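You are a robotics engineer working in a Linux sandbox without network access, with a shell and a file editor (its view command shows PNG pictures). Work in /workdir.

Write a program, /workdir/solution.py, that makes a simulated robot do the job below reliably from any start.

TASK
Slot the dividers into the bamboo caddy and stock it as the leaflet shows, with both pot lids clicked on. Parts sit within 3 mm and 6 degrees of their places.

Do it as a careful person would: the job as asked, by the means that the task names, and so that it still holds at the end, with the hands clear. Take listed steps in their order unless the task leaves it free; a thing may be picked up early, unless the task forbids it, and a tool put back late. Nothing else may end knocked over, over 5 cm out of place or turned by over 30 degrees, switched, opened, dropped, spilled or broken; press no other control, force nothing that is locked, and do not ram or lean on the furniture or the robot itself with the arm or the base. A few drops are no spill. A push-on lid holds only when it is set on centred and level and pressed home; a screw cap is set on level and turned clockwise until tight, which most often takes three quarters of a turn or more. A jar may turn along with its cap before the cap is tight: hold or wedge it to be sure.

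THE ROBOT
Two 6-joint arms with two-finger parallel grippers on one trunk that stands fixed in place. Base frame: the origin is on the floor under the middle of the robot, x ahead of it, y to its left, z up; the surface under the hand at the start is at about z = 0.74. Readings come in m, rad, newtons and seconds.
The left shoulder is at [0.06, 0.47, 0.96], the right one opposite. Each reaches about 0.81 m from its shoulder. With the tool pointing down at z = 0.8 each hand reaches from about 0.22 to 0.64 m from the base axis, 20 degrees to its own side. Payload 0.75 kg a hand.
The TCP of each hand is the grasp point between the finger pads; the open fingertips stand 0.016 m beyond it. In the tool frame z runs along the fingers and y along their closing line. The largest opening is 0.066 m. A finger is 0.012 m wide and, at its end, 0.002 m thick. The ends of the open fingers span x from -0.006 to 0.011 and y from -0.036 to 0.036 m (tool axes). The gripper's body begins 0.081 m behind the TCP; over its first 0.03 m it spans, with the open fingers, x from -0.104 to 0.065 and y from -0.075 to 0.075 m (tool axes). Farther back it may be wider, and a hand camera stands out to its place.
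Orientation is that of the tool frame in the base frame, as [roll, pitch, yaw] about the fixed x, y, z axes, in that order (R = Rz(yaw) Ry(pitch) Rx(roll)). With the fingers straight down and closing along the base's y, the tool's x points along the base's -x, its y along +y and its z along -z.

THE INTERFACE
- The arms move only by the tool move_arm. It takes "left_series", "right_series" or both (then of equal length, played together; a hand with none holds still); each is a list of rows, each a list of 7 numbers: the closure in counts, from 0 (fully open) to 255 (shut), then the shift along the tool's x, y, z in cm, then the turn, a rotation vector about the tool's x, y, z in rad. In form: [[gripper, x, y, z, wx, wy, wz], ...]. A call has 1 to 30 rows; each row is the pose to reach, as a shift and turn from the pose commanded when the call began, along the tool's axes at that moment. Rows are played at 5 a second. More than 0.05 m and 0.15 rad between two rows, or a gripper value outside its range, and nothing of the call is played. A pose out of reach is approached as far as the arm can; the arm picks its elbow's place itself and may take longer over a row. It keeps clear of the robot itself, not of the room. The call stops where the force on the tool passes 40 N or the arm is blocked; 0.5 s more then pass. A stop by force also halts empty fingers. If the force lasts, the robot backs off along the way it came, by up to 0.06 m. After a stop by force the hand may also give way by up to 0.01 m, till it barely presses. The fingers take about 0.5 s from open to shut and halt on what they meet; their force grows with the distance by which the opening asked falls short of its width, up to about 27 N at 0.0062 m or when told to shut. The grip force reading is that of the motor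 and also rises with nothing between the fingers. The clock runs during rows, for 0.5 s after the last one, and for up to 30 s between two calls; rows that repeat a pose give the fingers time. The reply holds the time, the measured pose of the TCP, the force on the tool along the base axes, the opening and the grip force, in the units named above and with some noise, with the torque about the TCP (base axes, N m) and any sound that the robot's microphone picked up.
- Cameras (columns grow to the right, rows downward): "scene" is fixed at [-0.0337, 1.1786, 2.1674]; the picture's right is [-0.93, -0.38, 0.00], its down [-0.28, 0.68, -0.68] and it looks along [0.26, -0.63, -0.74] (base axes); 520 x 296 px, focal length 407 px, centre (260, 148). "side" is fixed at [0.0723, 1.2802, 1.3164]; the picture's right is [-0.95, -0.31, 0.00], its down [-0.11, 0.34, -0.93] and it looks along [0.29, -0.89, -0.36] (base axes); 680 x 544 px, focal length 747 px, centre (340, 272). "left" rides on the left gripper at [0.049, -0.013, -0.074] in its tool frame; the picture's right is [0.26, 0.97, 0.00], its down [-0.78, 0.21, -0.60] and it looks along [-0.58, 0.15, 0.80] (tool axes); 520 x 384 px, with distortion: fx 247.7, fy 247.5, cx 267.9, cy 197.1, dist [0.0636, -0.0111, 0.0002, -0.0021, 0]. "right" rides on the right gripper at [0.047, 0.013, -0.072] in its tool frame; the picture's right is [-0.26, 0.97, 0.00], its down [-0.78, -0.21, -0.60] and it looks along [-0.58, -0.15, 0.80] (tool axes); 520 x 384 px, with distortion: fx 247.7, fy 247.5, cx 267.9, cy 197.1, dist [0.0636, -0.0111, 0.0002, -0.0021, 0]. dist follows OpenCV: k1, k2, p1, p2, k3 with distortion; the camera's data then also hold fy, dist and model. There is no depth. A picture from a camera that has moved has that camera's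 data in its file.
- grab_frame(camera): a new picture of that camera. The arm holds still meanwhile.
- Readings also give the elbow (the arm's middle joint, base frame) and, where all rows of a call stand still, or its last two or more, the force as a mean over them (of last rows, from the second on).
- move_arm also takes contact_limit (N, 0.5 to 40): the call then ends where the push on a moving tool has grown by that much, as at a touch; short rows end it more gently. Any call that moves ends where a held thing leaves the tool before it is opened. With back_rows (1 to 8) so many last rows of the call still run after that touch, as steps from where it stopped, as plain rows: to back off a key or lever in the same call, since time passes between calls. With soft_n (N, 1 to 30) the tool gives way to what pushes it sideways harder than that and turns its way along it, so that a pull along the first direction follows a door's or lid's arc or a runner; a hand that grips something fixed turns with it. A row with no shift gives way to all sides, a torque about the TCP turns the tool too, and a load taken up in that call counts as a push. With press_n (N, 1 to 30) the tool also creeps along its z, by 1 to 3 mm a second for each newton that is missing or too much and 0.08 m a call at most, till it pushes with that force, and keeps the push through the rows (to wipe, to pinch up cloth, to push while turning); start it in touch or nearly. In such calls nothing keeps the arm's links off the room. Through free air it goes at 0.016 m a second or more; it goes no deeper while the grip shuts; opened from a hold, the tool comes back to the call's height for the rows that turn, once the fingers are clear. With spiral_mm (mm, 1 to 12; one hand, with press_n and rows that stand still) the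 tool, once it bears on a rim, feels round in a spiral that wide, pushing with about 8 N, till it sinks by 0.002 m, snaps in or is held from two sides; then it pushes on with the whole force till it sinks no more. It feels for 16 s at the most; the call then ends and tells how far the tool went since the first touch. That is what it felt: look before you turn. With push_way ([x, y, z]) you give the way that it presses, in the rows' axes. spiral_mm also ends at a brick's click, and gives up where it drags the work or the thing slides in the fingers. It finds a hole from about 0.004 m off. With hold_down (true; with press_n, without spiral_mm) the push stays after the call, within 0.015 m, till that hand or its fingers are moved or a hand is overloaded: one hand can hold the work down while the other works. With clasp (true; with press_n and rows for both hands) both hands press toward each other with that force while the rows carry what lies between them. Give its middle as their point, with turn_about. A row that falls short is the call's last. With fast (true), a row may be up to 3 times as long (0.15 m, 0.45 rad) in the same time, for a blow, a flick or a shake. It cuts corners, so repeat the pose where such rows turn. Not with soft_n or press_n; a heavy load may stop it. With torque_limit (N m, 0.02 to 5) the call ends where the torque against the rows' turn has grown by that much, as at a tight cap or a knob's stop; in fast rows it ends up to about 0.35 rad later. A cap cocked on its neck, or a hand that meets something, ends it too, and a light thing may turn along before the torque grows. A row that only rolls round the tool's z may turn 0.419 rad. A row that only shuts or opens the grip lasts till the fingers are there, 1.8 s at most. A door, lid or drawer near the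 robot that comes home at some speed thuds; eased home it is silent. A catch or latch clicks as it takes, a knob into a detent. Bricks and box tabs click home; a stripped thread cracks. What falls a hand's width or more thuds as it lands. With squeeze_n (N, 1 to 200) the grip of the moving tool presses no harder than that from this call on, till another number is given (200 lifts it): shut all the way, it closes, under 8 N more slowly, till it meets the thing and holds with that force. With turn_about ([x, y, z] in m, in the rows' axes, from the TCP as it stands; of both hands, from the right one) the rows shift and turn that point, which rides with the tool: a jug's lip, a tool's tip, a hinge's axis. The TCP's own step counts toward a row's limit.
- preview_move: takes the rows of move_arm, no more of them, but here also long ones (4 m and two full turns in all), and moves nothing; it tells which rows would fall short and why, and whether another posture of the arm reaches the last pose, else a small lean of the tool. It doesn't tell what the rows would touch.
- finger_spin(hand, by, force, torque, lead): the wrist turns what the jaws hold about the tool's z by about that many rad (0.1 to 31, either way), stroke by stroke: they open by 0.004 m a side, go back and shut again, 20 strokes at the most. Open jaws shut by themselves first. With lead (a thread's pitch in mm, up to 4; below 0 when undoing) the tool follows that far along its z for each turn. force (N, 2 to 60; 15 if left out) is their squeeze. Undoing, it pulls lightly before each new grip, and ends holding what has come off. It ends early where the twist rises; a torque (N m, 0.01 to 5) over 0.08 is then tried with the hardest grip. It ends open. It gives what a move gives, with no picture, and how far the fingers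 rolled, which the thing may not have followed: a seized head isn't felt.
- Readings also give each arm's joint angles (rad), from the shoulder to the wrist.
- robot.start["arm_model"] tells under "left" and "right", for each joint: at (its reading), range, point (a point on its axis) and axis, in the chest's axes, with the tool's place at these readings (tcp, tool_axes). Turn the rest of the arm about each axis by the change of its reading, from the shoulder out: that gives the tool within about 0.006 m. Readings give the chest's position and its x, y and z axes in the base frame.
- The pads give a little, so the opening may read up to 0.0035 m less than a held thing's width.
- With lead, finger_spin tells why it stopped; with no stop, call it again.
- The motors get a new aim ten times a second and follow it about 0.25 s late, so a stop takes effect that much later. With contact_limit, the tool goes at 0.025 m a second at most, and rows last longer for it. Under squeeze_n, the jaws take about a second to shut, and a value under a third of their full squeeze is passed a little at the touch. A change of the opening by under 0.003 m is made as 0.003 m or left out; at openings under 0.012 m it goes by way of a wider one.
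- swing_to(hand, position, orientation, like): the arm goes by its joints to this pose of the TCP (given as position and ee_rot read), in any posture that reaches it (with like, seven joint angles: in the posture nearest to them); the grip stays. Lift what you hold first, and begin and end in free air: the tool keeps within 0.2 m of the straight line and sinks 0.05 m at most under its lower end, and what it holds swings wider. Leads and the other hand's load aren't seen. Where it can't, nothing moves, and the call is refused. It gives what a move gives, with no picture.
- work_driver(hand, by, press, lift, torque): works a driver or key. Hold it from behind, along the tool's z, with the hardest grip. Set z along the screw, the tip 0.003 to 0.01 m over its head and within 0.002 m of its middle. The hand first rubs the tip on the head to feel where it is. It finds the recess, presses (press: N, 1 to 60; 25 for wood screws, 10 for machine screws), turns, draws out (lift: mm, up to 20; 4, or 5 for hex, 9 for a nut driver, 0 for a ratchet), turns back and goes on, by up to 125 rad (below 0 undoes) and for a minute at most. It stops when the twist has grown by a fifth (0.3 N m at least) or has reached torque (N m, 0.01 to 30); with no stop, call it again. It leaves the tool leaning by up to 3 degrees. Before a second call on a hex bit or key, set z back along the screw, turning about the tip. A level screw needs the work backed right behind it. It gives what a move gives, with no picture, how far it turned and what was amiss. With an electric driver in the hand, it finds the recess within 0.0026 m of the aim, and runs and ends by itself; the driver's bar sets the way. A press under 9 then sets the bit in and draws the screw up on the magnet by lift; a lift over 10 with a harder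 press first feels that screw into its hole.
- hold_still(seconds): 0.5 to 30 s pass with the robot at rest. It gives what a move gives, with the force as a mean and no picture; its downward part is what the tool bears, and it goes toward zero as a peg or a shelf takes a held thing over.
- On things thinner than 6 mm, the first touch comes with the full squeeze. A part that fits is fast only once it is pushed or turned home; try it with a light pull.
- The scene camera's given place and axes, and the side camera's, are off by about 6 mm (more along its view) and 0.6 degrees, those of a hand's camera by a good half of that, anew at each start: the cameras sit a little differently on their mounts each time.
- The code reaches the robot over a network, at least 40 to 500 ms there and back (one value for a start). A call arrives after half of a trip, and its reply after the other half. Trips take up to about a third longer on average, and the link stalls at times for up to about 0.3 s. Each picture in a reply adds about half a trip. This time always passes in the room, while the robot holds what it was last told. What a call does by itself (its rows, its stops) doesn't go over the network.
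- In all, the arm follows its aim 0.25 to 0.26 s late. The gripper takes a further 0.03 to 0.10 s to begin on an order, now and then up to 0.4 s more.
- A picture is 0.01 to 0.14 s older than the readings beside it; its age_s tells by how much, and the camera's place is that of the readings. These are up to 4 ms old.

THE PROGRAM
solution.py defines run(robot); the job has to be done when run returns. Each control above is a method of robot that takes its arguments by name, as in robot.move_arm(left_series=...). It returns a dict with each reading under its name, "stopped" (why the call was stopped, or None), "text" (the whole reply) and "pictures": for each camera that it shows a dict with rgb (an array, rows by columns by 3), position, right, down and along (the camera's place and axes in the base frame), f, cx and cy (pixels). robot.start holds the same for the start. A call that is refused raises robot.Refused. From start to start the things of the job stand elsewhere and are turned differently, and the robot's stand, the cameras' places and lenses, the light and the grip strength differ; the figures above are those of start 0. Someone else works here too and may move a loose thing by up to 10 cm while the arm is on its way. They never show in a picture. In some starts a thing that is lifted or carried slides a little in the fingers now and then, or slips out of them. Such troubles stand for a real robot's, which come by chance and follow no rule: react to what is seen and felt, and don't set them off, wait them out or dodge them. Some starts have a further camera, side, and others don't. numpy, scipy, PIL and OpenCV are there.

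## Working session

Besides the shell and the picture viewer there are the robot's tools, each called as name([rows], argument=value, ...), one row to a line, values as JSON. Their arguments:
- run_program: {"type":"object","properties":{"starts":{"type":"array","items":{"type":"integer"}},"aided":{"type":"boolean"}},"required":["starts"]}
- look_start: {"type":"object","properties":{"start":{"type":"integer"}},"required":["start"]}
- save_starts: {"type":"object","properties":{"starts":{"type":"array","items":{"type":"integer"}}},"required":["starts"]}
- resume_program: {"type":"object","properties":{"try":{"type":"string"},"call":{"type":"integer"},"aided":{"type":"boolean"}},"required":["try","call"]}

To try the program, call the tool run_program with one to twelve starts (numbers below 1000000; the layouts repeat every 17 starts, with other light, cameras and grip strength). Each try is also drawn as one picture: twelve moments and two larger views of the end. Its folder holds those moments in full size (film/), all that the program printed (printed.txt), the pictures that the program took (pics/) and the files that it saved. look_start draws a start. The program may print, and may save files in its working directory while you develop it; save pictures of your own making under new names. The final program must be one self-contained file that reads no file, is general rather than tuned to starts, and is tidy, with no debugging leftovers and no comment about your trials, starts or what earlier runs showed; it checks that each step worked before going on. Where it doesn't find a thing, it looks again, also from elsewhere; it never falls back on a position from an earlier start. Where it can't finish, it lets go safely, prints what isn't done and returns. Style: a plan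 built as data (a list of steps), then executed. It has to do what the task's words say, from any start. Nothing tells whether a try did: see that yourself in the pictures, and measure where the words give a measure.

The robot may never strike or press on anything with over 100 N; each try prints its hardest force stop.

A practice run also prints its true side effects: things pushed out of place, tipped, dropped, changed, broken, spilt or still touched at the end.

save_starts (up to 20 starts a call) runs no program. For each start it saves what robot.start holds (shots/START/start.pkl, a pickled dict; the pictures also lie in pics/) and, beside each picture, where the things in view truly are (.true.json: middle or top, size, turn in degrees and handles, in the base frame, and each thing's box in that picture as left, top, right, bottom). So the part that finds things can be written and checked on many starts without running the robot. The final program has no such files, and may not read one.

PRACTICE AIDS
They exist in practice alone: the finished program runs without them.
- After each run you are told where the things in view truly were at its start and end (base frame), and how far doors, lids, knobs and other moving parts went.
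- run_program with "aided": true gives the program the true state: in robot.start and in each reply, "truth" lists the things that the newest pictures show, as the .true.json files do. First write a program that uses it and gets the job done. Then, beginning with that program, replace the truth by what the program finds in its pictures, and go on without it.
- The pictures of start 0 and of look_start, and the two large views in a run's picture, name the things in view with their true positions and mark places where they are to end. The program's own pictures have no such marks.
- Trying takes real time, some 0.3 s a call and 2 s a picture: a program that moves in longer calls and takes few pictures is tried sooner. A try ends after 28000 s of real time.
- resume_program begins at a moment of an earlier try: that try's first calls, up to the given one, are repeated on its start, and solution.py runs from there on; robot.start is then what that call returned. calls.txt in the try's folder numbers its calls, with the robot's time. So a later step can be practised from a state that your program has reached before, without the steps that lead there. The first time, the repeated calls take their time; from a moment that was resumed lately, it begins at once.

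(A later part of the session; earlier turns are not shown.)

View /workdir/pics/a.png

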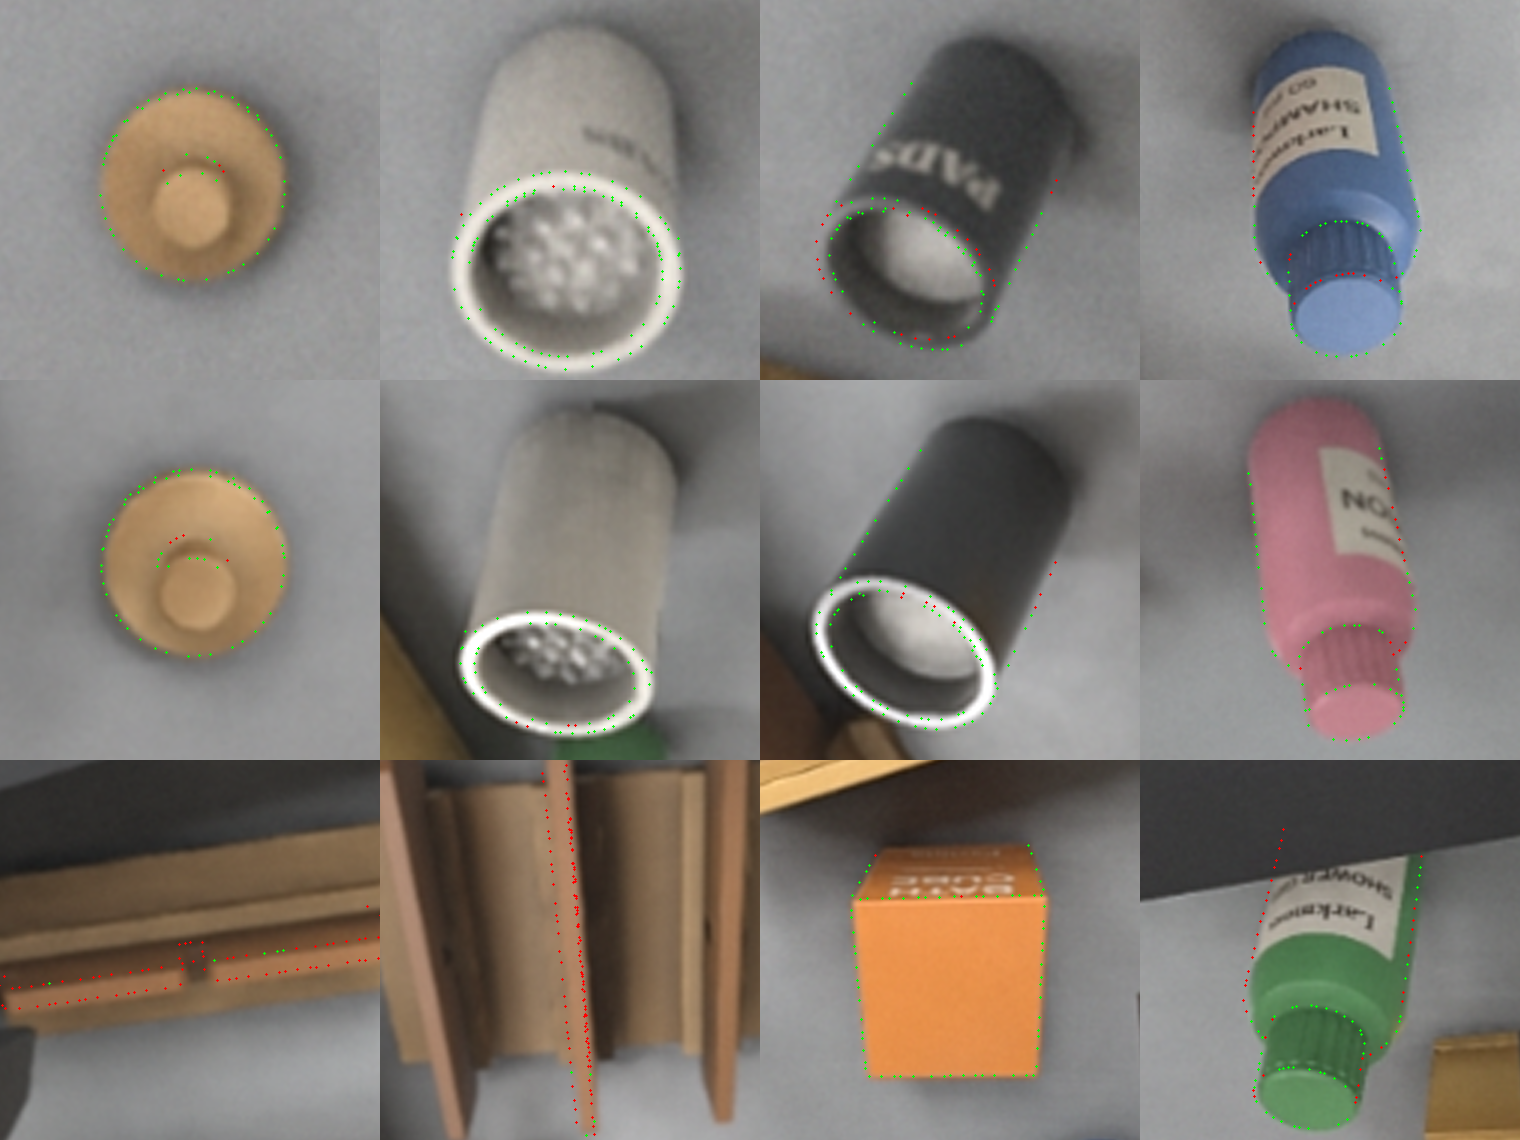

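```bash
cd /workdir; ls; ls src dev runs; wc -l src/*.py dev/*.py; cat src/a_geometry.py
```

```text
dev
pics
runs
shots
solution.py
src
start0
dev:
c1.pkl
c1.py
c2.py
c3.py
c4.py
c5.py
collect.py
common.py
d1.py
exbase.py
f1.py
f2.py
k1.py
k2.py
kin.py
lib.py
mont.py
v1.py
v2.py
v3.py
v4.py
v5.py
v6.py
v7.py
v8.py
v9.py
vis0.py
zoom.py

runs:
002_start0
003_start0
004_start2
005_start0
006_start0
006_start1
007_start0
008_start0
008_start10
008_start15
008_start3
008_start4
008_start5
008_start7

src:
a_geometry.py
b_shapes.py
c_vision.py
  139 src/a_geometry.py
  138 src/b_shapes.py
  404 src/c_vision.py
   17 dev/c1.py
   34 dev/c2.py
   18 dev/c3.py
   37 dev/c4.py
   13 dev/c5.py
   72 dev/collect.py
   10 dev/common.py
    9 dev/d1.py
   58 dev/exbase.py
   57 dev/f1.py
   66 dev/f2.py
   20 dev/k1.py
   18 dev/k2.py
   23 dev/kin.py
   26 dev/lib.py
   12 dev/mont.py
   22 dev/v1.py
   10 dev/v2.py
   24 dev/v3.py
   16 dev/v4.py
   23 dev/v5.py
   12 dev/v6.py
   10 dev/v7.py
   13 dev/v8.py
   27 dev/v9.py
   53 dev/vis0.py
    7 dev/zoom.py
 1388 total
"""Fit the dividers into the guest caddy, stock it and click the pot lids on.

The hand cameras find the things by colour and measure them by their edges. One
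Kalman filter holds the things' poses together with the errors of each arm's
joints and camera mount. The job itself is the list PLAN, which run() executes.
"""
import copy
import functools
import itertools
from dataclasses import dataclass

import cv2
import numpy as np
from scipy.linalg import block_diag
from scipy.ndimage import gaussian_filter1d
from scipy.spatial import ConvexHull
from scipy.spatial.transform import Rotation

MM = 0.001
DEG = np.pi / 180
X, Y, Z = 0, 1, 2
TABLE_Z = 0.74


# ---------------------------------------------------------------- geometry

def frame(position=(0, 0, 0), turn=(0, 0, 0)):
    """Homogeneous poses from positions and rotation vectors (both may be stacks)."""
    position, turn = np.broadcast_arrays(np.asarray(position, float), np.asarray(turn, float))
    stack = position.shape[:-1]
    pose = np.zeros(stack + (4, 4))
    pose[..., :3, :3] = Rotation.from_rotvec(turn.reshape(-1, 3).copy()).as_matrix().reshape(stack + (3, 3))
    pose[..., :3, 3] = position
    pose[..., 3, 3] = 1
    return pose


def about(axis, angle):
    return frame(turn=np.multiply.outer(angle, np.eye(3)[axis]))


def along(axis, length):
    return frame(np.multiply.outer(length, np.eye(3)[axis]))


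def on_table(x, y, yaw=0.0):
    return frame((x, y, TABLE_Z), (0, 0, yaw))


def inverse(pose):
    return np.linalg.inv(pose)


def nudge(step):
    """The pose for a six-vector of shift and turn."""
    return frame(step[..., :3], step[..., 3:])


def step_of(pose):
    """The six-vector of shift and turn for a pose."""
    turn = Rotation.from_matrix(pose[..., :3, :3].reshape(-1, 3, 3)).as_rotvec()
    return np.concatenate([pose[..., :3, 3], turn.reshape(pose.shape[:-2] + (3,))], -1)


def place(pose, points):
    return points @ np.swapaxes(pose[..., :3, :3], -1, -2) + pose[..., None, :3, 3]


def yaw_of(pose):
    return np.arctan2(pose[..., Y, X], pose[..., X, X])


def lean_of(pose):
    return np.arccos(np.clip(pose[..., Z, Z], -1, 1))


def wrap(angle, period=2 * np.pi):
    return (angle + period / 2) % period - period / 2


def length(vectors):
    return np.linalg.norm(vectors, axis=-1)


def unit(vectors):
    return vectors / (length(vectors)[..., None] + 1e-12)


def combinations(*values):
    """Every combination of the values, as one flat array for each of them."""
    return [grid.ravel() for grid in np.meshgrid(*values, indexing="ij")]


# -------------------------------------------------------------- kinematics

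SIDES = {"left": 1, "right": -1}
SHOULDER = np.array([0.06, 0.47, 0.96])
UPPER_ARM = np.array([0.05955, 0, 0.3])
FOREARM = 0.3
HAND = 0.1997
FLANGE = about(Y, np.pi / 2)
JOINT_LOW = np.array([-100, -80, 30, -150, 8, -170]) * DEG
JOINT_HIGH = np.array([100, 69, 165, 150, 122, 170]) * DEG


def shoulder_of(side):
    return SHOULDER * [1, SIDES[side], 1]


def forward(side, joints):
    """Tool poses for joint angles (waist, shoulder, elbow, roll, pitch, roll)."""
    mirror = -SIDES[side]
    q = np.moveaxis(joints, -1, 0)
    return (frame(shoulder_of(side)) @ about(Z, mirror * q[0]) @ about(Y, q[1]) @ frame(UPPER_ARM)
            @ about(Y, q[2] - np.pi / 2) @ along(X, FOREARM) @ about(X, mirror * q[3])
            @ about(Y, q[4]) @ about(X, mirror * q[5]) @ along(X, HAND) @ FLANGE)


def backward(side, tool):
    """Joint angles for tool poses; beyond the arm's reach the elbow is straight."""
    mirror = -SIDES[side]
    x, y, z = np.moveaxis(tool[..., :3, 3] - HAND * tool[..., :3, Z] - shoulder_of(side), -1, 0)
    upper, crank = length(UPPER_ARM), np.arctan2(UPPER_ARM[X], UPPER_ARM[Z])
    bend = np.arccos(np.clip((x * x + y * y + z * z - upper ** 2 - FOREARM ** 2) / (2 * upper * FOREARM), -1, 1))
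    waist = np.arctan2(y, x)
    shoulder = (np.arctan2(np.hypot(x, y), z) - crank
                - np.arctan2(FOREARM * np.sin(bend), upper + FOREARM * np.cos(bend)))
    elbow = bend + crank
    wrist = about(Y, np.pi / 2 - shoulder - elbow) @ about(Z, -waist) @ tool @ FLANGE.T
    return np.stack([mirror * waist, shoulder, elbow,
                     mirror * np.arctan2(wrist[..., Y, X], -wrist[..., Z, X]),
                     np.arccos(np.clip(wrist[..., X, X], -1, 1)),
                     mirror * np.arctan2(wrist[..., X, Y], wrist[..., X, Z])], -1)


def tool_turn(heading, tilt, spin=0.0):
    """A tool that points down, but leans by tilt toward the heading, and is spun about its fingers."""
    return about(Z, heading) @ about(Y, np.pi - tilt) @ about(Z, spin)
```

```bash
cd /workdir; cat src/b_shapes.py
```

```text
# ------------------------------------------------------------------ shapes
# Sizes are in mm here. A shape's origin is the middle of its foot.

# Red, green and blue of a level face, as multiples of the grey table's.
COLOURS = {
    "white": (1.43, 1.4, 1.34), "grey": (0.9, 0.87, 0.84), "black": (0.6, 0.6, 0.6), "hand": (0.3, 0.3, 0.3),
    "bamboo": (1.2, 0.94, 0.59), "beech": (1.11, 0.89, 0.65), "walnut": (0.84, 0.62, 0.46), "teal": (0.45, 0.55, 0.55),
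    "blue": (0.72, 0.89, 1.16), "yellow": (1.46, 1.23, 0.6), "green": (0.75, 1.05, 0.74), "pink": (1.46, 1.01, 1.09),
    "purple": (0.94, 0.75, 1.1), "orange": (1.48, 0.96, 0.55),
}
EDGE_STEP = 1.5 * MM


class Solid:
    """A convex body: its planes, and samples of its edges (point, step, both normals)."""

    def __init__(self, colour, corners):
        self.colour = np.array(COLOURS[colour], float)
        self.corners = np.array(corners, float) * MM
        hull = ConvexHull(self.corners)
        self.planes, face = np.unique(hull.equations.round(6) + 0.0, axis=0, return_inverse=True)
        face, samples = face.ravel(), []
        for one, corner in np.argwhere(face[:, None] < face[hull.neighbors]):
            start, end = self.corners[np.delete(hull.simplices[one], corner)]
            normals = self.planes[face[[one, hull.neighbors[one, corner]]], :3]
            count = max(1, round(length(end - start) / EDGE_STEP))
            step = (end - start) / count
            samples += [[start + (i + 0.5) * step, step, *normals] for i in range(count)]
        self.edges = np.array(samples)


class Shape:
    """A rigid body made of convex solids."""

    def __init__(self, *solids):
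        self.solids = solids
        self.edges = np.concatenate([solid.edges for solid in solids])
        self.corners = np.concatenate([solid.corners for solid in solids])
        self.low, self.high = self.corners.min(0), self.corners.max(0)
        self.middle, self.radius = (self.low + self.high) / 2, length(self.high - self.low) / 2
        self.height = self.high[Z]
        self.points = self.edges[::4, 0]

    def distance(self, points):
        """About how far points lie outside the shape; below zero inside."""
        return np.min([(points @ s.planes[:, :3].T + s.planes[:, 3]).max(-1) for s in self.solids], 0)

    def cast(self, origin, rays):
        """Depth, colour and normal of what each ray meets first."""
        depth, colour, normal = np.full(len(rays), np.inf), np.zeros(rays.shape), np.zeros(rays.shape)
        near = np.flatnonzero(length(np.cross(self.middle - origin, unit(rays))) < self.radius)
        for solid in self.solids:
            slope = rays[near] @ solid.planes[:, :3].T + 1e-12
            crossing = -(solid.planes[:, :3] @ origin + solid.planes[:, 3]) / slope
            entries = np.where(slope < 0, crossing, -np.inf)
            entry = entries.max(1)
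            hit = (entry > 0) & (entry < np.where(slope > 0, crossing, np.inf).min(1)) & (entry < depth[near])
            depth[near[hit]], colour[near[hit]] = entry[hit], solid.colour
            normal[near[hit]] = solid.planes[entries[hit].argmax(1), :3]
        return depth, colour, normal


def block(colour, xs, ys, zs):
    return Solid(colour, list(itertools.product(xs, ys, zs)))


def lathe(colour, *profile):
    """A round solid through the given (radius, height) pairs."""
    angles = np.arange(32) * 2 * np.pi / 32
    return Solid(colour, [(r * np.cos(a), r * np.sin(a), z) for r, z in profile for a in angles])


def board(*outline):
    """A piece of a divider from its outline of (x, z) pairs."""
    return Solid("walnut", [(x, y, z) for x, z in outline for y in (-2.5, 2.5)])


def span(half):
    return -half, half


FLOOR = 4
PITCH = 51
CADDY = Shape(
    block("bamboo", span(108.5), span(57.5), (0, FLOOR)),
    *[block("bamboo", span(108.5), (52.5 * s, 57.5 * s), (0, 44)) for s in (-1, 1)],
    *[block("bamboo", (103.5 * s, 108.5 * s), span(57.5), (0, 44)) for s in (-1, 1)],
    *[block("bamboo", (x0 * s, x1 * s), (48.5 * t, 52.5 * t), (0, 44))
      for x0, x1 in ((3.1, 47.9), (54.1, 103.5)) for s in (-1, 1) for t in (-1, 1)],
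    *[block("bamboo", (99.5 * s, 103.5 * s), (3.1 * t, 52.5 * t), (0, 44)) for s in (-1, 1) for t in (-1, 1)])
LONG_DIVIDER = Shape(
    board((-100, 0), (100, 0), (102.5, 2.5), (102.5, 18), (-102.5, 18), (-102.5, 2.5)),
    *[board((3 * s, 0), (48 * s, 0), (48 * s, 34), (46 * s, 36), (5 * s, 36), (3 * s, 34)) for s in (-1, 1)],
    *[board((54 * s, 3), (102.5 * s, 3), (102.5 * s, 33.5), (100 * s, 36), (56 * s, 36), (54 * s, 34))
      for s in (-1, 1)])
SHORT_DIVIDER = Shape(
    board((-51.5, 18), (51.5, 18), (51.5, 33.5), (49, 36), (-49, 36), (-51.5, 33.5)),
    *[board((5 * s, 0), (49 * s, 0), (51.5 * s, 2.5), (51.5 * s, 18), (3 * s, 18), (3 * s, 2)) for s in (-1, 1)])
REST_FLOOR = 6
REST_PITCH = 40
LONG_REST = Shape(block("beech", span(60), span(22), (0, REST_FLOOR)),
                  *[block("beech", span(60), (3.2 * s, 9 * s), (0, 16)) for s in (-1, 1)])
SHORT_REST = Shape(block("beech", span(40), span(62), (0, REST_FLOOR)),
                   *[block("beech", span(40), (y + 3.2 * s, y + 9 * s), (0, 16))
                     for y in (-REST_PITCH, 0, REST_PITCH) for s in (-1, 1)])
PLUG = 9
LID = Shape(lathe("beech", (16.5, 0), (16.5, PLUG)), lathe("beech", (20.5, PLUG), (20.5, 13)),
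            lathe("beech", (8, 13), (8, 28)))
LEAFLET = Shape(Solid("white", [(x, y + dy, z) for x in span(210) for y, z in ((-96, 0), (90, 265)) for dy in (0, 3)]))
PLATFORM = Shape(block("hand", (-400, 175), span(700), (0, 60)))


def bottle(colour):
    return Shape(lathe(colour, (19, 0), (19, 64), (12, 73)), lathe(colour, (11.6, 73), (11.6, 90)))


def carton(colour):
    return Shape(block(colour, span(20), span(20), (0, 60)))


def pot(colour):
    return Shape(lathe(colour, (20, 0), (20, 58)), lathe("grey", (17, 57), (17, 58.05)))


@functools.lru_cache(maxsize=64)
def fingers(opening_mm):
    """Both fingers in the tool frame."""
    wedge = [(-1.08, 0, 15.96), (8.76, 0, 15.96), (-1.08, 2, 15.96), (8.76, 2, 15.96),
             (24.23, 6.03, -40), (-20.44, 5.17, -40), (20.28, 25.82, -40), (-20.44, 25.82, -40)]
    knuckle = [(x * s, y, z) for x, z in ((25.5, -39), (30.5, -46), (31.5, -62)) for y in (4, 26) for s in (-1, 1)]
    return Shape(*[Solid("hand", [(x, (y + opening_mm / 2) * s, z) for x, y, z in part])
                   for part in (wedge, knuckle) for s in (-1, 1)])


HAND_BODY = Shape(block("hand", span(33), span(75), (-130, -62)), block("hand", (33, 65), span(28), (-115, -66)),
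                  block("hand", (-104, -55), span(24), (-135, -86)), block("hand", span(40), span(35), (-235, -130)))
```

```bash
cd /workdir; cat src/c_vision.py
```

```text
# ---------------------------------------------------------------- pictures

OPPONENT = np.array([[1, 1, 1], [1, -1, 0], [0.5, 0.5, -1]], np.float32).T * np.float32([1 / 3, 1, 1])
GRID = 4 * MM
GRID_X, GRID_Y = np.meshgrid(np.arange(0.1, 0.95, GRID), np.arange(-0.72, 0.72, GRID))


def tones(rgb):
    """Brightness and two hue values, all logarithmic and zero for the table."""
    return np.log((np.maximum(rgb, 0) + 0.08) / 1.08).astype(np.float32) @ OPPONENT


def hue_gap(seen, expected, noise):
    """Squared difference of hue and saturation, in units of what light and noise do to them."""
    strength = length(expected[..., 1:])
    way = unit(expected[..., 1:] + 1e-6)
    gap = seen[..., 1:] - expected[..., 1:]
    paler = (gap * way).sum(-1) / (noise + 0.18 * strength)
    other = (gap[..., 0] * way[..., 1] - gap[..., 1] * way[..., 0]) / (noise + 0.03 * strength)
    return paler ** 2 + other ** 2


def camera_pose(picture):
    axes = np.array([picture["right"], picture["down"], picture["along"]]).T
    return frame(picture["position"], Rotation.from_matrix(axes).as_rotvec())


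class View:
    """A hand camera's picture, freed from distortion and scaled to the table's colour."""

    def __init__(self, side, picture, mount, opening):
        self.side, self.mount = side, mount
        self.hand = Thing("fingers", "fingers", "hand", fingers(round(opening / MM, 1)), base=np.eye(4), carrier=side)
        camera = camera_pose(picture)
        self.joints = backward(side, camera @ inverse(mount))
        self.lens = np.array([[picture["f"], 0, picture["cx"] - 0.5],
                              [0, picture.get("fy", picture["f"]), picture["cy"] - 0.5], [0, 0, 1]])
        self.size = picture["rgb"].shape[1::-1]
        maps = cv2.initUndistortRectifyMap(self.lens, np.array(picture.get("dist", np.zeros(5)), float), None,
                                           self.lens, self.size, cv2.CV_32FC1)
        self.rgb = cv2.remap(picture["rgb"].astype(np.float32), *maps, cv2.INTER_CUBIC)
        self.framed = cv2.erode(cv2.remap(np.ones(self.size[::-1], np.uint8), *maps, cv2.INTER_NEAREST),
                                np.ones((5, 5)), borderValue=0) > 0
        self.clear = self.framed & ~self.outline(self.hand.shape, inverse(mount), margin=8)
        self.rgb /= self.table_colour(camera)

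    def project(self, points):
        image = points @ self.lens.T
        return image[..., :2] / np.maximum(image[..., 2:], 1e-3)

    def rays(self, pixels):
        return np.concatenate([pixels, np.ones(pixels.shape[:-1] + (1,))], -1) @ inverse(self.lens).T

    def outline(self, shape, pose, margin):
        """The pixels that a shape covers, at a pose in the camera's frame."""
        mask = np.zeros(self.size[::-1], np.uint8)
        for solid in shape.solids:
            points = place(pose, solid.edges[:, 0])
            points = points[points[:, Z] > 4 * MM]
            if len(points) > 2:
                cv2.fillConvexPoly(mask, cv2.convexHull(self.project(points).astype(np.int32)), 1)
        return cv2.dilate(mask, np.ones((2 * margin + 1,) * 2)) > 0

    def sample(self, image, pixels):
        pixels = pixels.astype(np.float32)
        return cv2.remap(image.astype(np.float32), pixels[..., 0], pixels[..., 1], cv2.INTER_LINEAR)

    def table_colour(self, camera):
        """The median of the grey pixels where the table should be."""
        rows, columns = np.nonzero(self.clear[::4, ::4])
        rays = self.rays(4 * np.stack([columns, rows], -1)) @ camera[:3, :3].T
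        spots = camera[:3, 3] + rays * (TABLE_Z - camera[Z, 3]) / np.minimum(rays[:, Z:], -1e-3)
        rgb = self.rgb[4 * rows, 4 * columns]
        grey = (np.ptp(rgb, axis=1) < 0.25 * rgb.max(1)) & (rgb.max(1) > 45)
        on_top = grey & (np.abs(spots[:, :2] - (0.45, 0)) < (0.22, 0.58)).all(1)
        return np.median(rgb[on_top if on_top.sum() > 100 else grey if grey.any() else ...], 0)

    def likeness(self, colour):
        """How much each pixel looks like a colour, from 0 to 1."""
        seen, expected = tones(cv2.GaussianBlur(self.rgb, (0, 0), 0.8)), tones(np.array(COLOURS[colour]))
        brighter = seen[..., 0] - expected[0]
        odd = np.maximum(brighter - 0.15, -brighter - (0.35 if colour == "white" else 0.7)).clip(0) / 0.08
        return np.exp(-0.25 * (hue_gap(seen, expected, 0.014) + odd ** 2)).astype(np.float32)

    def from_above(self, image, camera, height):
        """The image laid onto the level grid at a height, and a weight for each cell."""
        cells = np.array([[GRID, 0, GRID_X.min()], [0, GRID, GRID_Y.min()], [0, 0, height], [0, 0, 1]])
        warp = self.lens @ inverse(camera)[:3] @ cells
        laid = cv2.warpPerspective(image, warp, GRID_X.shape[::-1], flags=cv2.INTER_LINEAR | cv2.WARP_INVERSE_MAP)
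        away = np.dstack([GRID_X, GRID_Y, np.full(GRID_X.shape, height)]) - camera[:3, 3]
        return laid[..., 0], laid[..., 1] * (away @ camera[:3, Z] > 0.03) * (0.25 / np.maximum(length(away), 0.25)) ** 3


# --------------------------------------------------- what the robot believes

# Standard deviations: of an arm's model (offset, sag and wobble of the joints, the camera's mount) ...
JOINT_OFFSET = np.array([1, 1, 1, 4, 4, 4]) * DEG
JOINT_SAG = np.array([0, 1.5, 1.5, 3, 3, 3]) * DEG
JOINT_WOBBLE = np.array([0.06, 0.06, 0.06, 0.12, 0.12, 0.12]) * DEG
MOUNT_ERROR = np.array([3 * MM, 3 * MM, 6 * MM, 0.2 * DEG, 0.2 * DEG, 0.35 * DEG])


def spread(flat, height, lean, yaw):
    """Standard deviations of a pose, from mm and degrees."""
    return np.array([flat * MM, flat * MM, height * MM, lean * DEG, lean * DEG, yaw * DEG])


# ... and of what one picture tells about a thing, however many edges it shows.
PICTURE_ERROR = spread(0.15, 0.3, 0.2, 0.1)
TRIALS = np.random.default_rng(0).normal(size=(3000, 6))
SIDE_STEP = 2
SEEN = 0.4


@dataclass(eq=False)
class Thing:
    name: str
    kind: str
    colour: str
    shape: Shape
    slot: slice = None      # its error's place in the filter's state
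    base: np.ndarray = None  # its pose in its carrier's frame; None until it is found
    carrier: object = None   # None for the table, a side for that hand, or another thing


class Edges:
    """The visible edges of one thing in one picture, and the picture's own edges near them."""

    def __init__(self, view, thing, poses, up, doubt):
        pose = poses[thing]
        local = thing.shape.edges
        point = place(pose, local[:, 0])
        step, first, second = np.moveaxis(local[:, 1:] @ pose[:3, :3].T, 1, 0)
        front = [(normal * point).sum(1) < 0 for normal in (first, second)]
        pixel = view.project(point)
        tangent = view.project(point + step) - pixel
        keep = (front[0] != front[1]) | (front[0] & front[1] & ((first * second).sum(1) < 0.6))
        keep &= (point[:, Z] > 0.02) & (pixel > 0).all(1) & (pixel < np.array(view.size) - 1).all(1)
        keep &= np.arange(len(point)) * 0.618034 % 1 < length(tangent) / 4
        if thing.kind == "fingers":
            keep &= local[:, 0, Z] > -0.02
        elif thing.carrier not in SIDES:
            keep &= local[:, 0, Z] > 3 * MM
        local, point, pixel, tangent = local[keep, 0], point[keep], pixel[keep], unit(tangent[keep])
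        across = tangent[:, ::-1] * (1, -1)

        offsets = np.array([0, -SIDE_STEP, SIDE_STEP])[:, None, None]
        depth, colour = self.render(view.rays(pixel + offsets * across).reshape(-1, 3), poses, up)
        depth, expected = depth.reshape(3, -1), tones(colour).reshape(3, -1, 3)[1:]
        keep = (depth[0] > point[:, Z] - 1.5 * MM) & (depth.min(0) > point[:, Z] - 0.02)
        keep &= length(expected[1] - expected[0]) > 0.12
        keep &= view.framed[pixel[:, 1].astype(int), pixel[:, 0].astype(int)]
        local, point, pixel, tangent, across = (a[keep] for a in (local, point, pixel, tangent, across))
        self.count = len(point)
        if not self.count:
            return

        pull = across * np.diag(view.lens)[:2] / point[:, Z:]
        pull = np.column_stack([pull, -(pull * point[:, :2]).sum(1) / point[:, Z]]) @ pose[:3, :3]
        self.slopes = np.hstack([pull, np.cross(local, pull)])
        self.doubt = np.sqrt(np.einsum("ni,ij,nj->n", self.slopes, doubt, self.slopes))
        self.pixel, self.across = pixel, across
        self.search(view, pixel, tangent, across, expected[:, keep], glossy=thing.colour == "black")

    @staticmethod
    def render(rays, poses, up):
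        """Depth and shaded colour along the camera's rays."""
        depth, colour = np.full(len(rays), np.inf), np.ones(rays.shape)
        for thing, pose in poses.items():
            back = inverse(pose)
            hit, paint, normal = thing.shape.cast(back[:3, 3], rays @ back[:3, :3].T)
            nearer = hit < depth
            depth[nearer] = hit[nearer]
            shade = 0.72 + 0.28 * normal[nearer] @ back[:3, :3] @ up if thing.kind != "fingers" else np.ones(nearer.sum())
            colour[nearer] = paint[nearer] * shade[:, None]
        return depth, colour

    def search(self, view, pixel, tangent, across, expected, glossy):
        """Find the steps in colour across each edge, and rate them against the expected colours."""
        reach = int(min(55, 3 * self.doubt.max() + 3)) + SIDE_STEP + 1
        steps = np.arange(-reach, reach + 1)
        lines = pixel[:, None] + steps[:, None] * across[:, None]
        profile = np.mean([view.sample(view.rgb, lines + k * tangent[:, None]) for k in (-1.5, 0, 1.5)], 0)
        change = length(gaussian_filter1d(profile @ OPPONENT, 0.8, axis=1, order=1) * (1, 1.3, 1.3))
        inner = np.arange(SIDE_STEP + 1, len(steps) - SIDE_STEP - 1)
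        before, peak, after = (change[:, inner + k] for k in (-1, 0, 1))
        self.offsets = steps[inner] + np.clip((before - after) / (2 * (before - 2 * peak + after) - 1e-9), -0.5, 0.5)
        seen = [tones(profile[:, inner + k]) for k in (-SIDE_STEP, SIDE_STEP)]
        expected = expected[:, :, None]
        contrast, wanted = seen[1] - seen[0], expected[1] - expected[0]
        agreement = (contrast * wanted).sum(-1) / (wanted ** 2).sum(-1)
        if glossy:
            agreement = np.maximum(agreement, -0.7 * agreement)
        self.quality = ((peak >= before) & (peak > after) & (peak > 0.012)) * np.clip(2.5 * agreement, 0, 1)
        self.quality *= np.exp(-0.12 * (hue_gap(seen[0], expected[0], 0.06) + hue_gap(seen[1], expected[1], 0.06)))
        too_dark = np.maximum(expected[0], expected[1])[..., 0] - np.maximum(seen[0], seen[1])[..., 0]
        self.quality *= np.clip((0.9 - too_dark) / 0.3, 0, 1)
        self.distinct = (length(wanted[..., 1:]) > 0.1) | (np.abs(wanted[..., 0]) > 0.4)

    def best_guess(self, doubt):
        """The shift, out of many within the doubt, that lays most edges on edges of the picture."""
        blur = max(1.0, 0.2 * np.median(self.doubt))
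        worth = blur * 2.5 * gaussian_filter1d(self.quality * np.where(self.distinct, 1, 1 / blur ** 2), blur, axis=1)
        worth = np.pad(np.minimum(worth, 0.7), ((0, 0), (1, 1)))
        shifts = 1.2 * TRIALS @ np.linalg.cholesky(doubt + 1e-12 * np.eye(6)).T
        columns = np.clip(np.round(shifts @ self.slopes.T).astype(int) + worth.shape[1] // 2, 0, worth.shape[1] - 1)
        return shifts[(worth[np.arange(self.count), columns].mean(1) - 0.004 * length(TRIALS) ** 2).argmax()]

    def match(self, shift, narrowing):
        """Information and pull on the thing's pose, from the edges near where a shift would put it."""
        width = np.clip(self.doubt * narrowing, 0.7, 12)[:, None]
        weight = self.quality * np.exp(-0.5 * ((self.offsets - (self.slopes @ shift)[:, None]) / width) ** 2)
        weight *= np.where(self.distinct, 1, np.minimum(1, (1.2 / width) ** 2))
        self.support = float(np.mean(weight.sum(1) > 0.15))
        weight /= (weight.sum(1, keepdims=True) + 0.25) * (1.5 * width) ** 2
        self.weight = weight
        return self.slopes.T @ (self.slopes * weight.sum(1)[:, None]), self.slopes.T @ (weight * self.offsets).sum(1)


class World:
    """The filter: poses of the things, and how each arm truly stands for given readings."""

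    def __init__(self, things):
        self.things = things
        arm = np.concatenate([JOINT_OFFSET, JOINT_SAG, JOINT_WOBBLE, MOUNT_ERROR])
        self.arm_slot = {side: np.arange(24).reshape(4, 6) + 24 * i for i, side in enumerate(SIDES)}
        for i, thing in enumerate(things):
            thing.slot = slice(48 + 6 * i, 54 + 6 * i)
        self.cov = np.diag(np.concatenate([arm, arm, np.zeros(6 * len(things))]) ** 2)
        self.state = np.zeros(len(self.cov))
        self.joints = {side: np.zeros(6) for side in SIDES}
        self.pictured = dict(self.joints)

    def joint_error(self, side, joints, state=None):
        """What has to be added to the joints' readings."""
        state = self.state if state is None else state
        offset, sag, wobble, _ = np.moveaxis(state[..., self.arm_slot[side]], -2, 0)
        heights = (forward(side, joints[..., None, :] + 0.01 * np.eye(7, 6)) @ (-0.02, 0, -0.09, 1))[..., Z]
        return offset + wobble + sag * (heights[..., 6:] - heights[..., :6]) / 0.01

    def tool(self, side, joints=None, state=None):
        joints = self.joints[side] if joints is None else joints
        return forward(side, joints + self.joint_error(side, joints, state))

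    def camera(self, view, state=None):
        state = self.state if state is None else state
        return self.tool(view.side, view.joints, state) @ view.mount @ nudge(state[..., self.arm_slot[view.side][3]])

    def pose(self, thing, view=None, state=None):
        state = self.state if state is None else state
        own = thing.base if thing.slot is None else thing.base @ nudge(state[..., thing.slot])
        if thing.carrier in SIDES:
            return self.tool(thing.carrier, view.joints if view and view.side == thing.carrier else None, state) @ own
        return own if thing.carrier is None else self.pose(thing.carrier, view, state) @ own

    def found(self):
        return [thing for thing in self.things if thing.base is not None]

    def put(self, thing, pose, doubt, carrier=None):
        """Start the belief about a thing afresh, from a pose in the base frame."""
        holder = np.eye(4) if carrier is None else self.tool(carrier) if carrier in SIDES else self.pose(carrier)
        thing.base, thing.carrier = inverse(holder) @ pose, carrier
        self.state[thing.slot] = self.cov[thing.slot] = self.cov[:, thing.slot] = 0
        self.loosen(thing, doubt)

    def loosen(self, thing, doubt):
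        is_round = thing.kind in ("bottle", "pot", "lid")
        self.cov[thing.slot, thing.slot] += np.diag(doubt * [1, 1, 1, 1, 1, not is_round]) ** 2

    def arrive(self, view):
        """The wobble of the last picture fades as the joints move on."""
        wobble = self.arm_slot[view.side][2]
        left = np.exp(-length(view.joints - self.pictured[view.side]) / 0.5)
        self.pictured[view.side] = view.joints
        self.state[wobble] *= left
        self.cov[wobble] *= left
        self.cov[:, wobble] *= left
        self.cov[wobble, wobble] += (1 - left ** 2) * JOINT_WOBBLE ** 2

    def linearised(self, view, things):
        """How the things' poses, as the camera sees them, change with the state."""
        states = self.state + 1e-5 * np.eye(len(self.state) + 1, len(self.state))
        back = inverse(self.camera(view, states))
        poses = [back @ self.pose(thing, view, states) for thing in things]
        return np.vstack([step_of(inverse(pose[-1]) @ pose[:-1]).T / 1e-5 for pose in poses])

    def update(self, slopes, information, pull, slack):
        """Fold in a measurement of poses in the camera's frame, given in information form."""
        shared = self.cov @ slopes.T
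        gain = shared @ inverse(np.eye(len(slopes)) + information @ (slopes @ shared + slack))
        self.state += gain @ pull
        self.cov -= gain @ information @ shared.T
        self.cov = (self.cov + self.cov.T) / 2

    def find_fingers(self, views):
        """Learn a camera's mount from the fingers, which alone stay put in all its pictures."""
        blend = copy.copy(views[0])
        blend.rgb = np.median([view.rgb for view in views], 0)
        hand, slot = blend.hand, self.arm_slot[blend.side][3]
        for _ in range(2):
            self.cov[np.ix_(slot, slot)] = np.diag(MOUNT_ERROR ** 2)
            support = self.measure(blend, [hand]).get(hand, 0)
        return support

    def measure(self, view, things):
        """Fit things to a picture's edges. Gives the share of edges found, for each thing in view."""
        self.arrive(view)
        support = {}
        while things:
            edges, measurement = self.fit(view, things)
            support.update({thing: found.support for thing, found in edges.items()})
            things = [thing for thing in edges if support[thing] >= SEEN]
            if things and len(things) == len(edges):
                self.update(*measurement)
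                self.last_edges = edges
                break
        return support

    def fit(self, view, things):
        """Pull the things' edges onto the picture's, within an ever narrower band."""
        state, edges, measurement = self.state, {}, None
        slopes = dict(zip(things, np.split(self.linearised(view, things), len(things))))
        doubts = {thing: slopes[thing] @ self.cov @ slopes[thing].T for thing in things}
        for narrowings in (np.geomspace(0.4, 0.15, 6), np.geomspace(0.25, 0.04, 10), np.geomspace(0.06, 0.01, 6)):
            back = inverse(self.camera(view, state))
            poses = {thing: back @ self.pose(thing, view, state) for thing in self.found() + [view.hand]}
            edges = {thing: Edges(view, thing, poses, back[:3, Z], doubts[thing]) for thing in things}
            edges = {thing: found for thing, found in edges.items() if found.count >= 15}
            if not edges:
                break
            stacked = np.vstack([slopes[thing] for thing in edges])
            slack = np.diag(np.tile(PICTURE_ERROR, len(edges)) ** 2)
            prior = stacked @ self.cov @ stacked.T + slack
            start = stacked @ (state - self.state)
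            shift = start if measurement else np.concatenate([edges[thing].best_guess(doubts[thing]) for thing in edges])
            for narrowing in narrowings:
                parts = [found.match(own, narrowing)
                         for found, own in zip(edges.values(), (shift - start).reshape(-1, 6))]
                information = block_diag(*[part[0] for part in parts])
                pull = np.concatenate([part[1] for part in parts]) + information @ start
                push = np.linalg.solve(np.eye(len(prior)) + information @ prior, pull)
                shift = prior @ push
            state = self.state + self.cov @ stacked.T @ push
            measurement = stacked, information, pull, slack
        return edges, measurement

    def locate(self, thing, views, around=None, reach=np.inf):
        """Where on the table the pictures show a thing's colour in its shape: a score and the pose."""
        shape = thing.shape
        top = min(shape.height, 0.09)
        heights = top * np.array([0.2, 0.45, 0.7, 0.92])
        layers = np.zeros((2,) + GRID_X.shape + (4,), np.float32)
        for view in views:
            camera = self.camera(view)
            clear = view.framed & ~view.outline(view.hand.shape, inverse(camera) @ self.pose(view.hand, view), margin=4)
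            image = np.dstack([view.likeness(thing.colour), clear]).astype(np.float32)
            for level, height in enumerate(heights):
                laid, weight = view.from_above(image, camera, TABLE_Z + height)
                layers[..., level] += (laid - 0.4) * weight, weight
        layers = layers[0] / (layers[1] + 0.03)
        cells = np.dstack([GRID_X, GRID_Y, np.full(GRID_X.shape, TABLE_Z + 5 * MM)])
        free = length(cells[..., :2] - (0 if around is None else around[:2])) < reach
        for other in self.found():
            if other is not thing and other.carrier is None and other.kind in ("caddy", "divider", "rest", "lid", "pot"):
                local = place(inverse(self.pose(other)), cells)[..., :2]
                free &= (np.abs(local) > other.shape.high[:2] + (0.012 if thing.kind != other.kind else 0.025)).any(-1)
        best = -1, None
        period = {"box": 90, "divider": 180, "caddy": 180}.get(thing.kind, 1)
        turn = min(15, round(GRID / shape.radius / DEG * 1.5))
        for yaw in (np.arange(-130, -50, 4) if thing.kind == "leaflet" else np.arange(0, period, turn)) * DEG:
            stencil = self.stencil(thing, heights, yaw)
            rim = len(stencil) // 2
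            score = cv2.matchTemplate(np.pad(layers, ((rim, rim), (rim, rim), (0, 0))), stencil, cv2.TM_CCORR) * free
            cell = np.unravel_index(score.argmax(), score.shape)
            if score[cell] > best[0]:
                best = score[cell], on_table(GRID_X[cell], GRID_Y[cell], yaw)
        return best

    @staticmethod
    def stencil(thing, heights, yaw):
        """Weights that count a thing's cross sections for it and the band round them against it."""
        steps = np.arange(-int(thing.shape.radius / GRID) - 6, int(thing.shape.radius / GRID) + 7) * GRID
        cells = np.stack(np.meshgrid(steps, steps, heights), -1) @ about(Z, yaw)[:3, :3]
        if thing.kind == "caddy":
            gap = (np.abs(cells[..., :2]) - thing.shape.high[:2]).max(-1)
        else:
            gap = thing.shape.distance(cells)
        inside, band = np.clip(0.5 - gap / GRID, 0, 1), (gap > 4 * MM) & (gap < 16 * MM)
        return (inside / inside.sum() - band / band.sum()).astype(np.float32)


def make_things():
    things = [Thing("caddy", "caddy", "bamboo", CADDY), Thing("leaflet", "leaflet", "white", LEAFLET),
              Thing("long divider", "divider", "walnut", LONG_DIVIDER)]
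    things += [Thing(f"short divider {i}", "divider", "walnut", SHORT_DIVIDER) for i in (1, 2, 3)]
    things += [Thing("long rest", "rest", "beech", LONG_REST), Thing("short rest", "rest", "beech", SHORT_REST)]
    things += [Thing(name, "bottle", colour, bottle(colour)) for name, colour in
               (("shampoo", "blue"), ("conditioner", "yellow"), ("shower gel", "green"), ("lotion", "pink"))]
    things += [Thing(name, "box", colour, carton(colour)) for name, colour in
               (("shower cap box", "purple"), ("bath cube box", "orange"))]
    things += [Thing(name, "pot", colour, pot(colour)) for name, colour in (("swab pot", "white"), ("pad pot", "black"))]
    return things + [Thing(f"lid {i}", "lid", "beech", LID) for i in (1, 2)]
```

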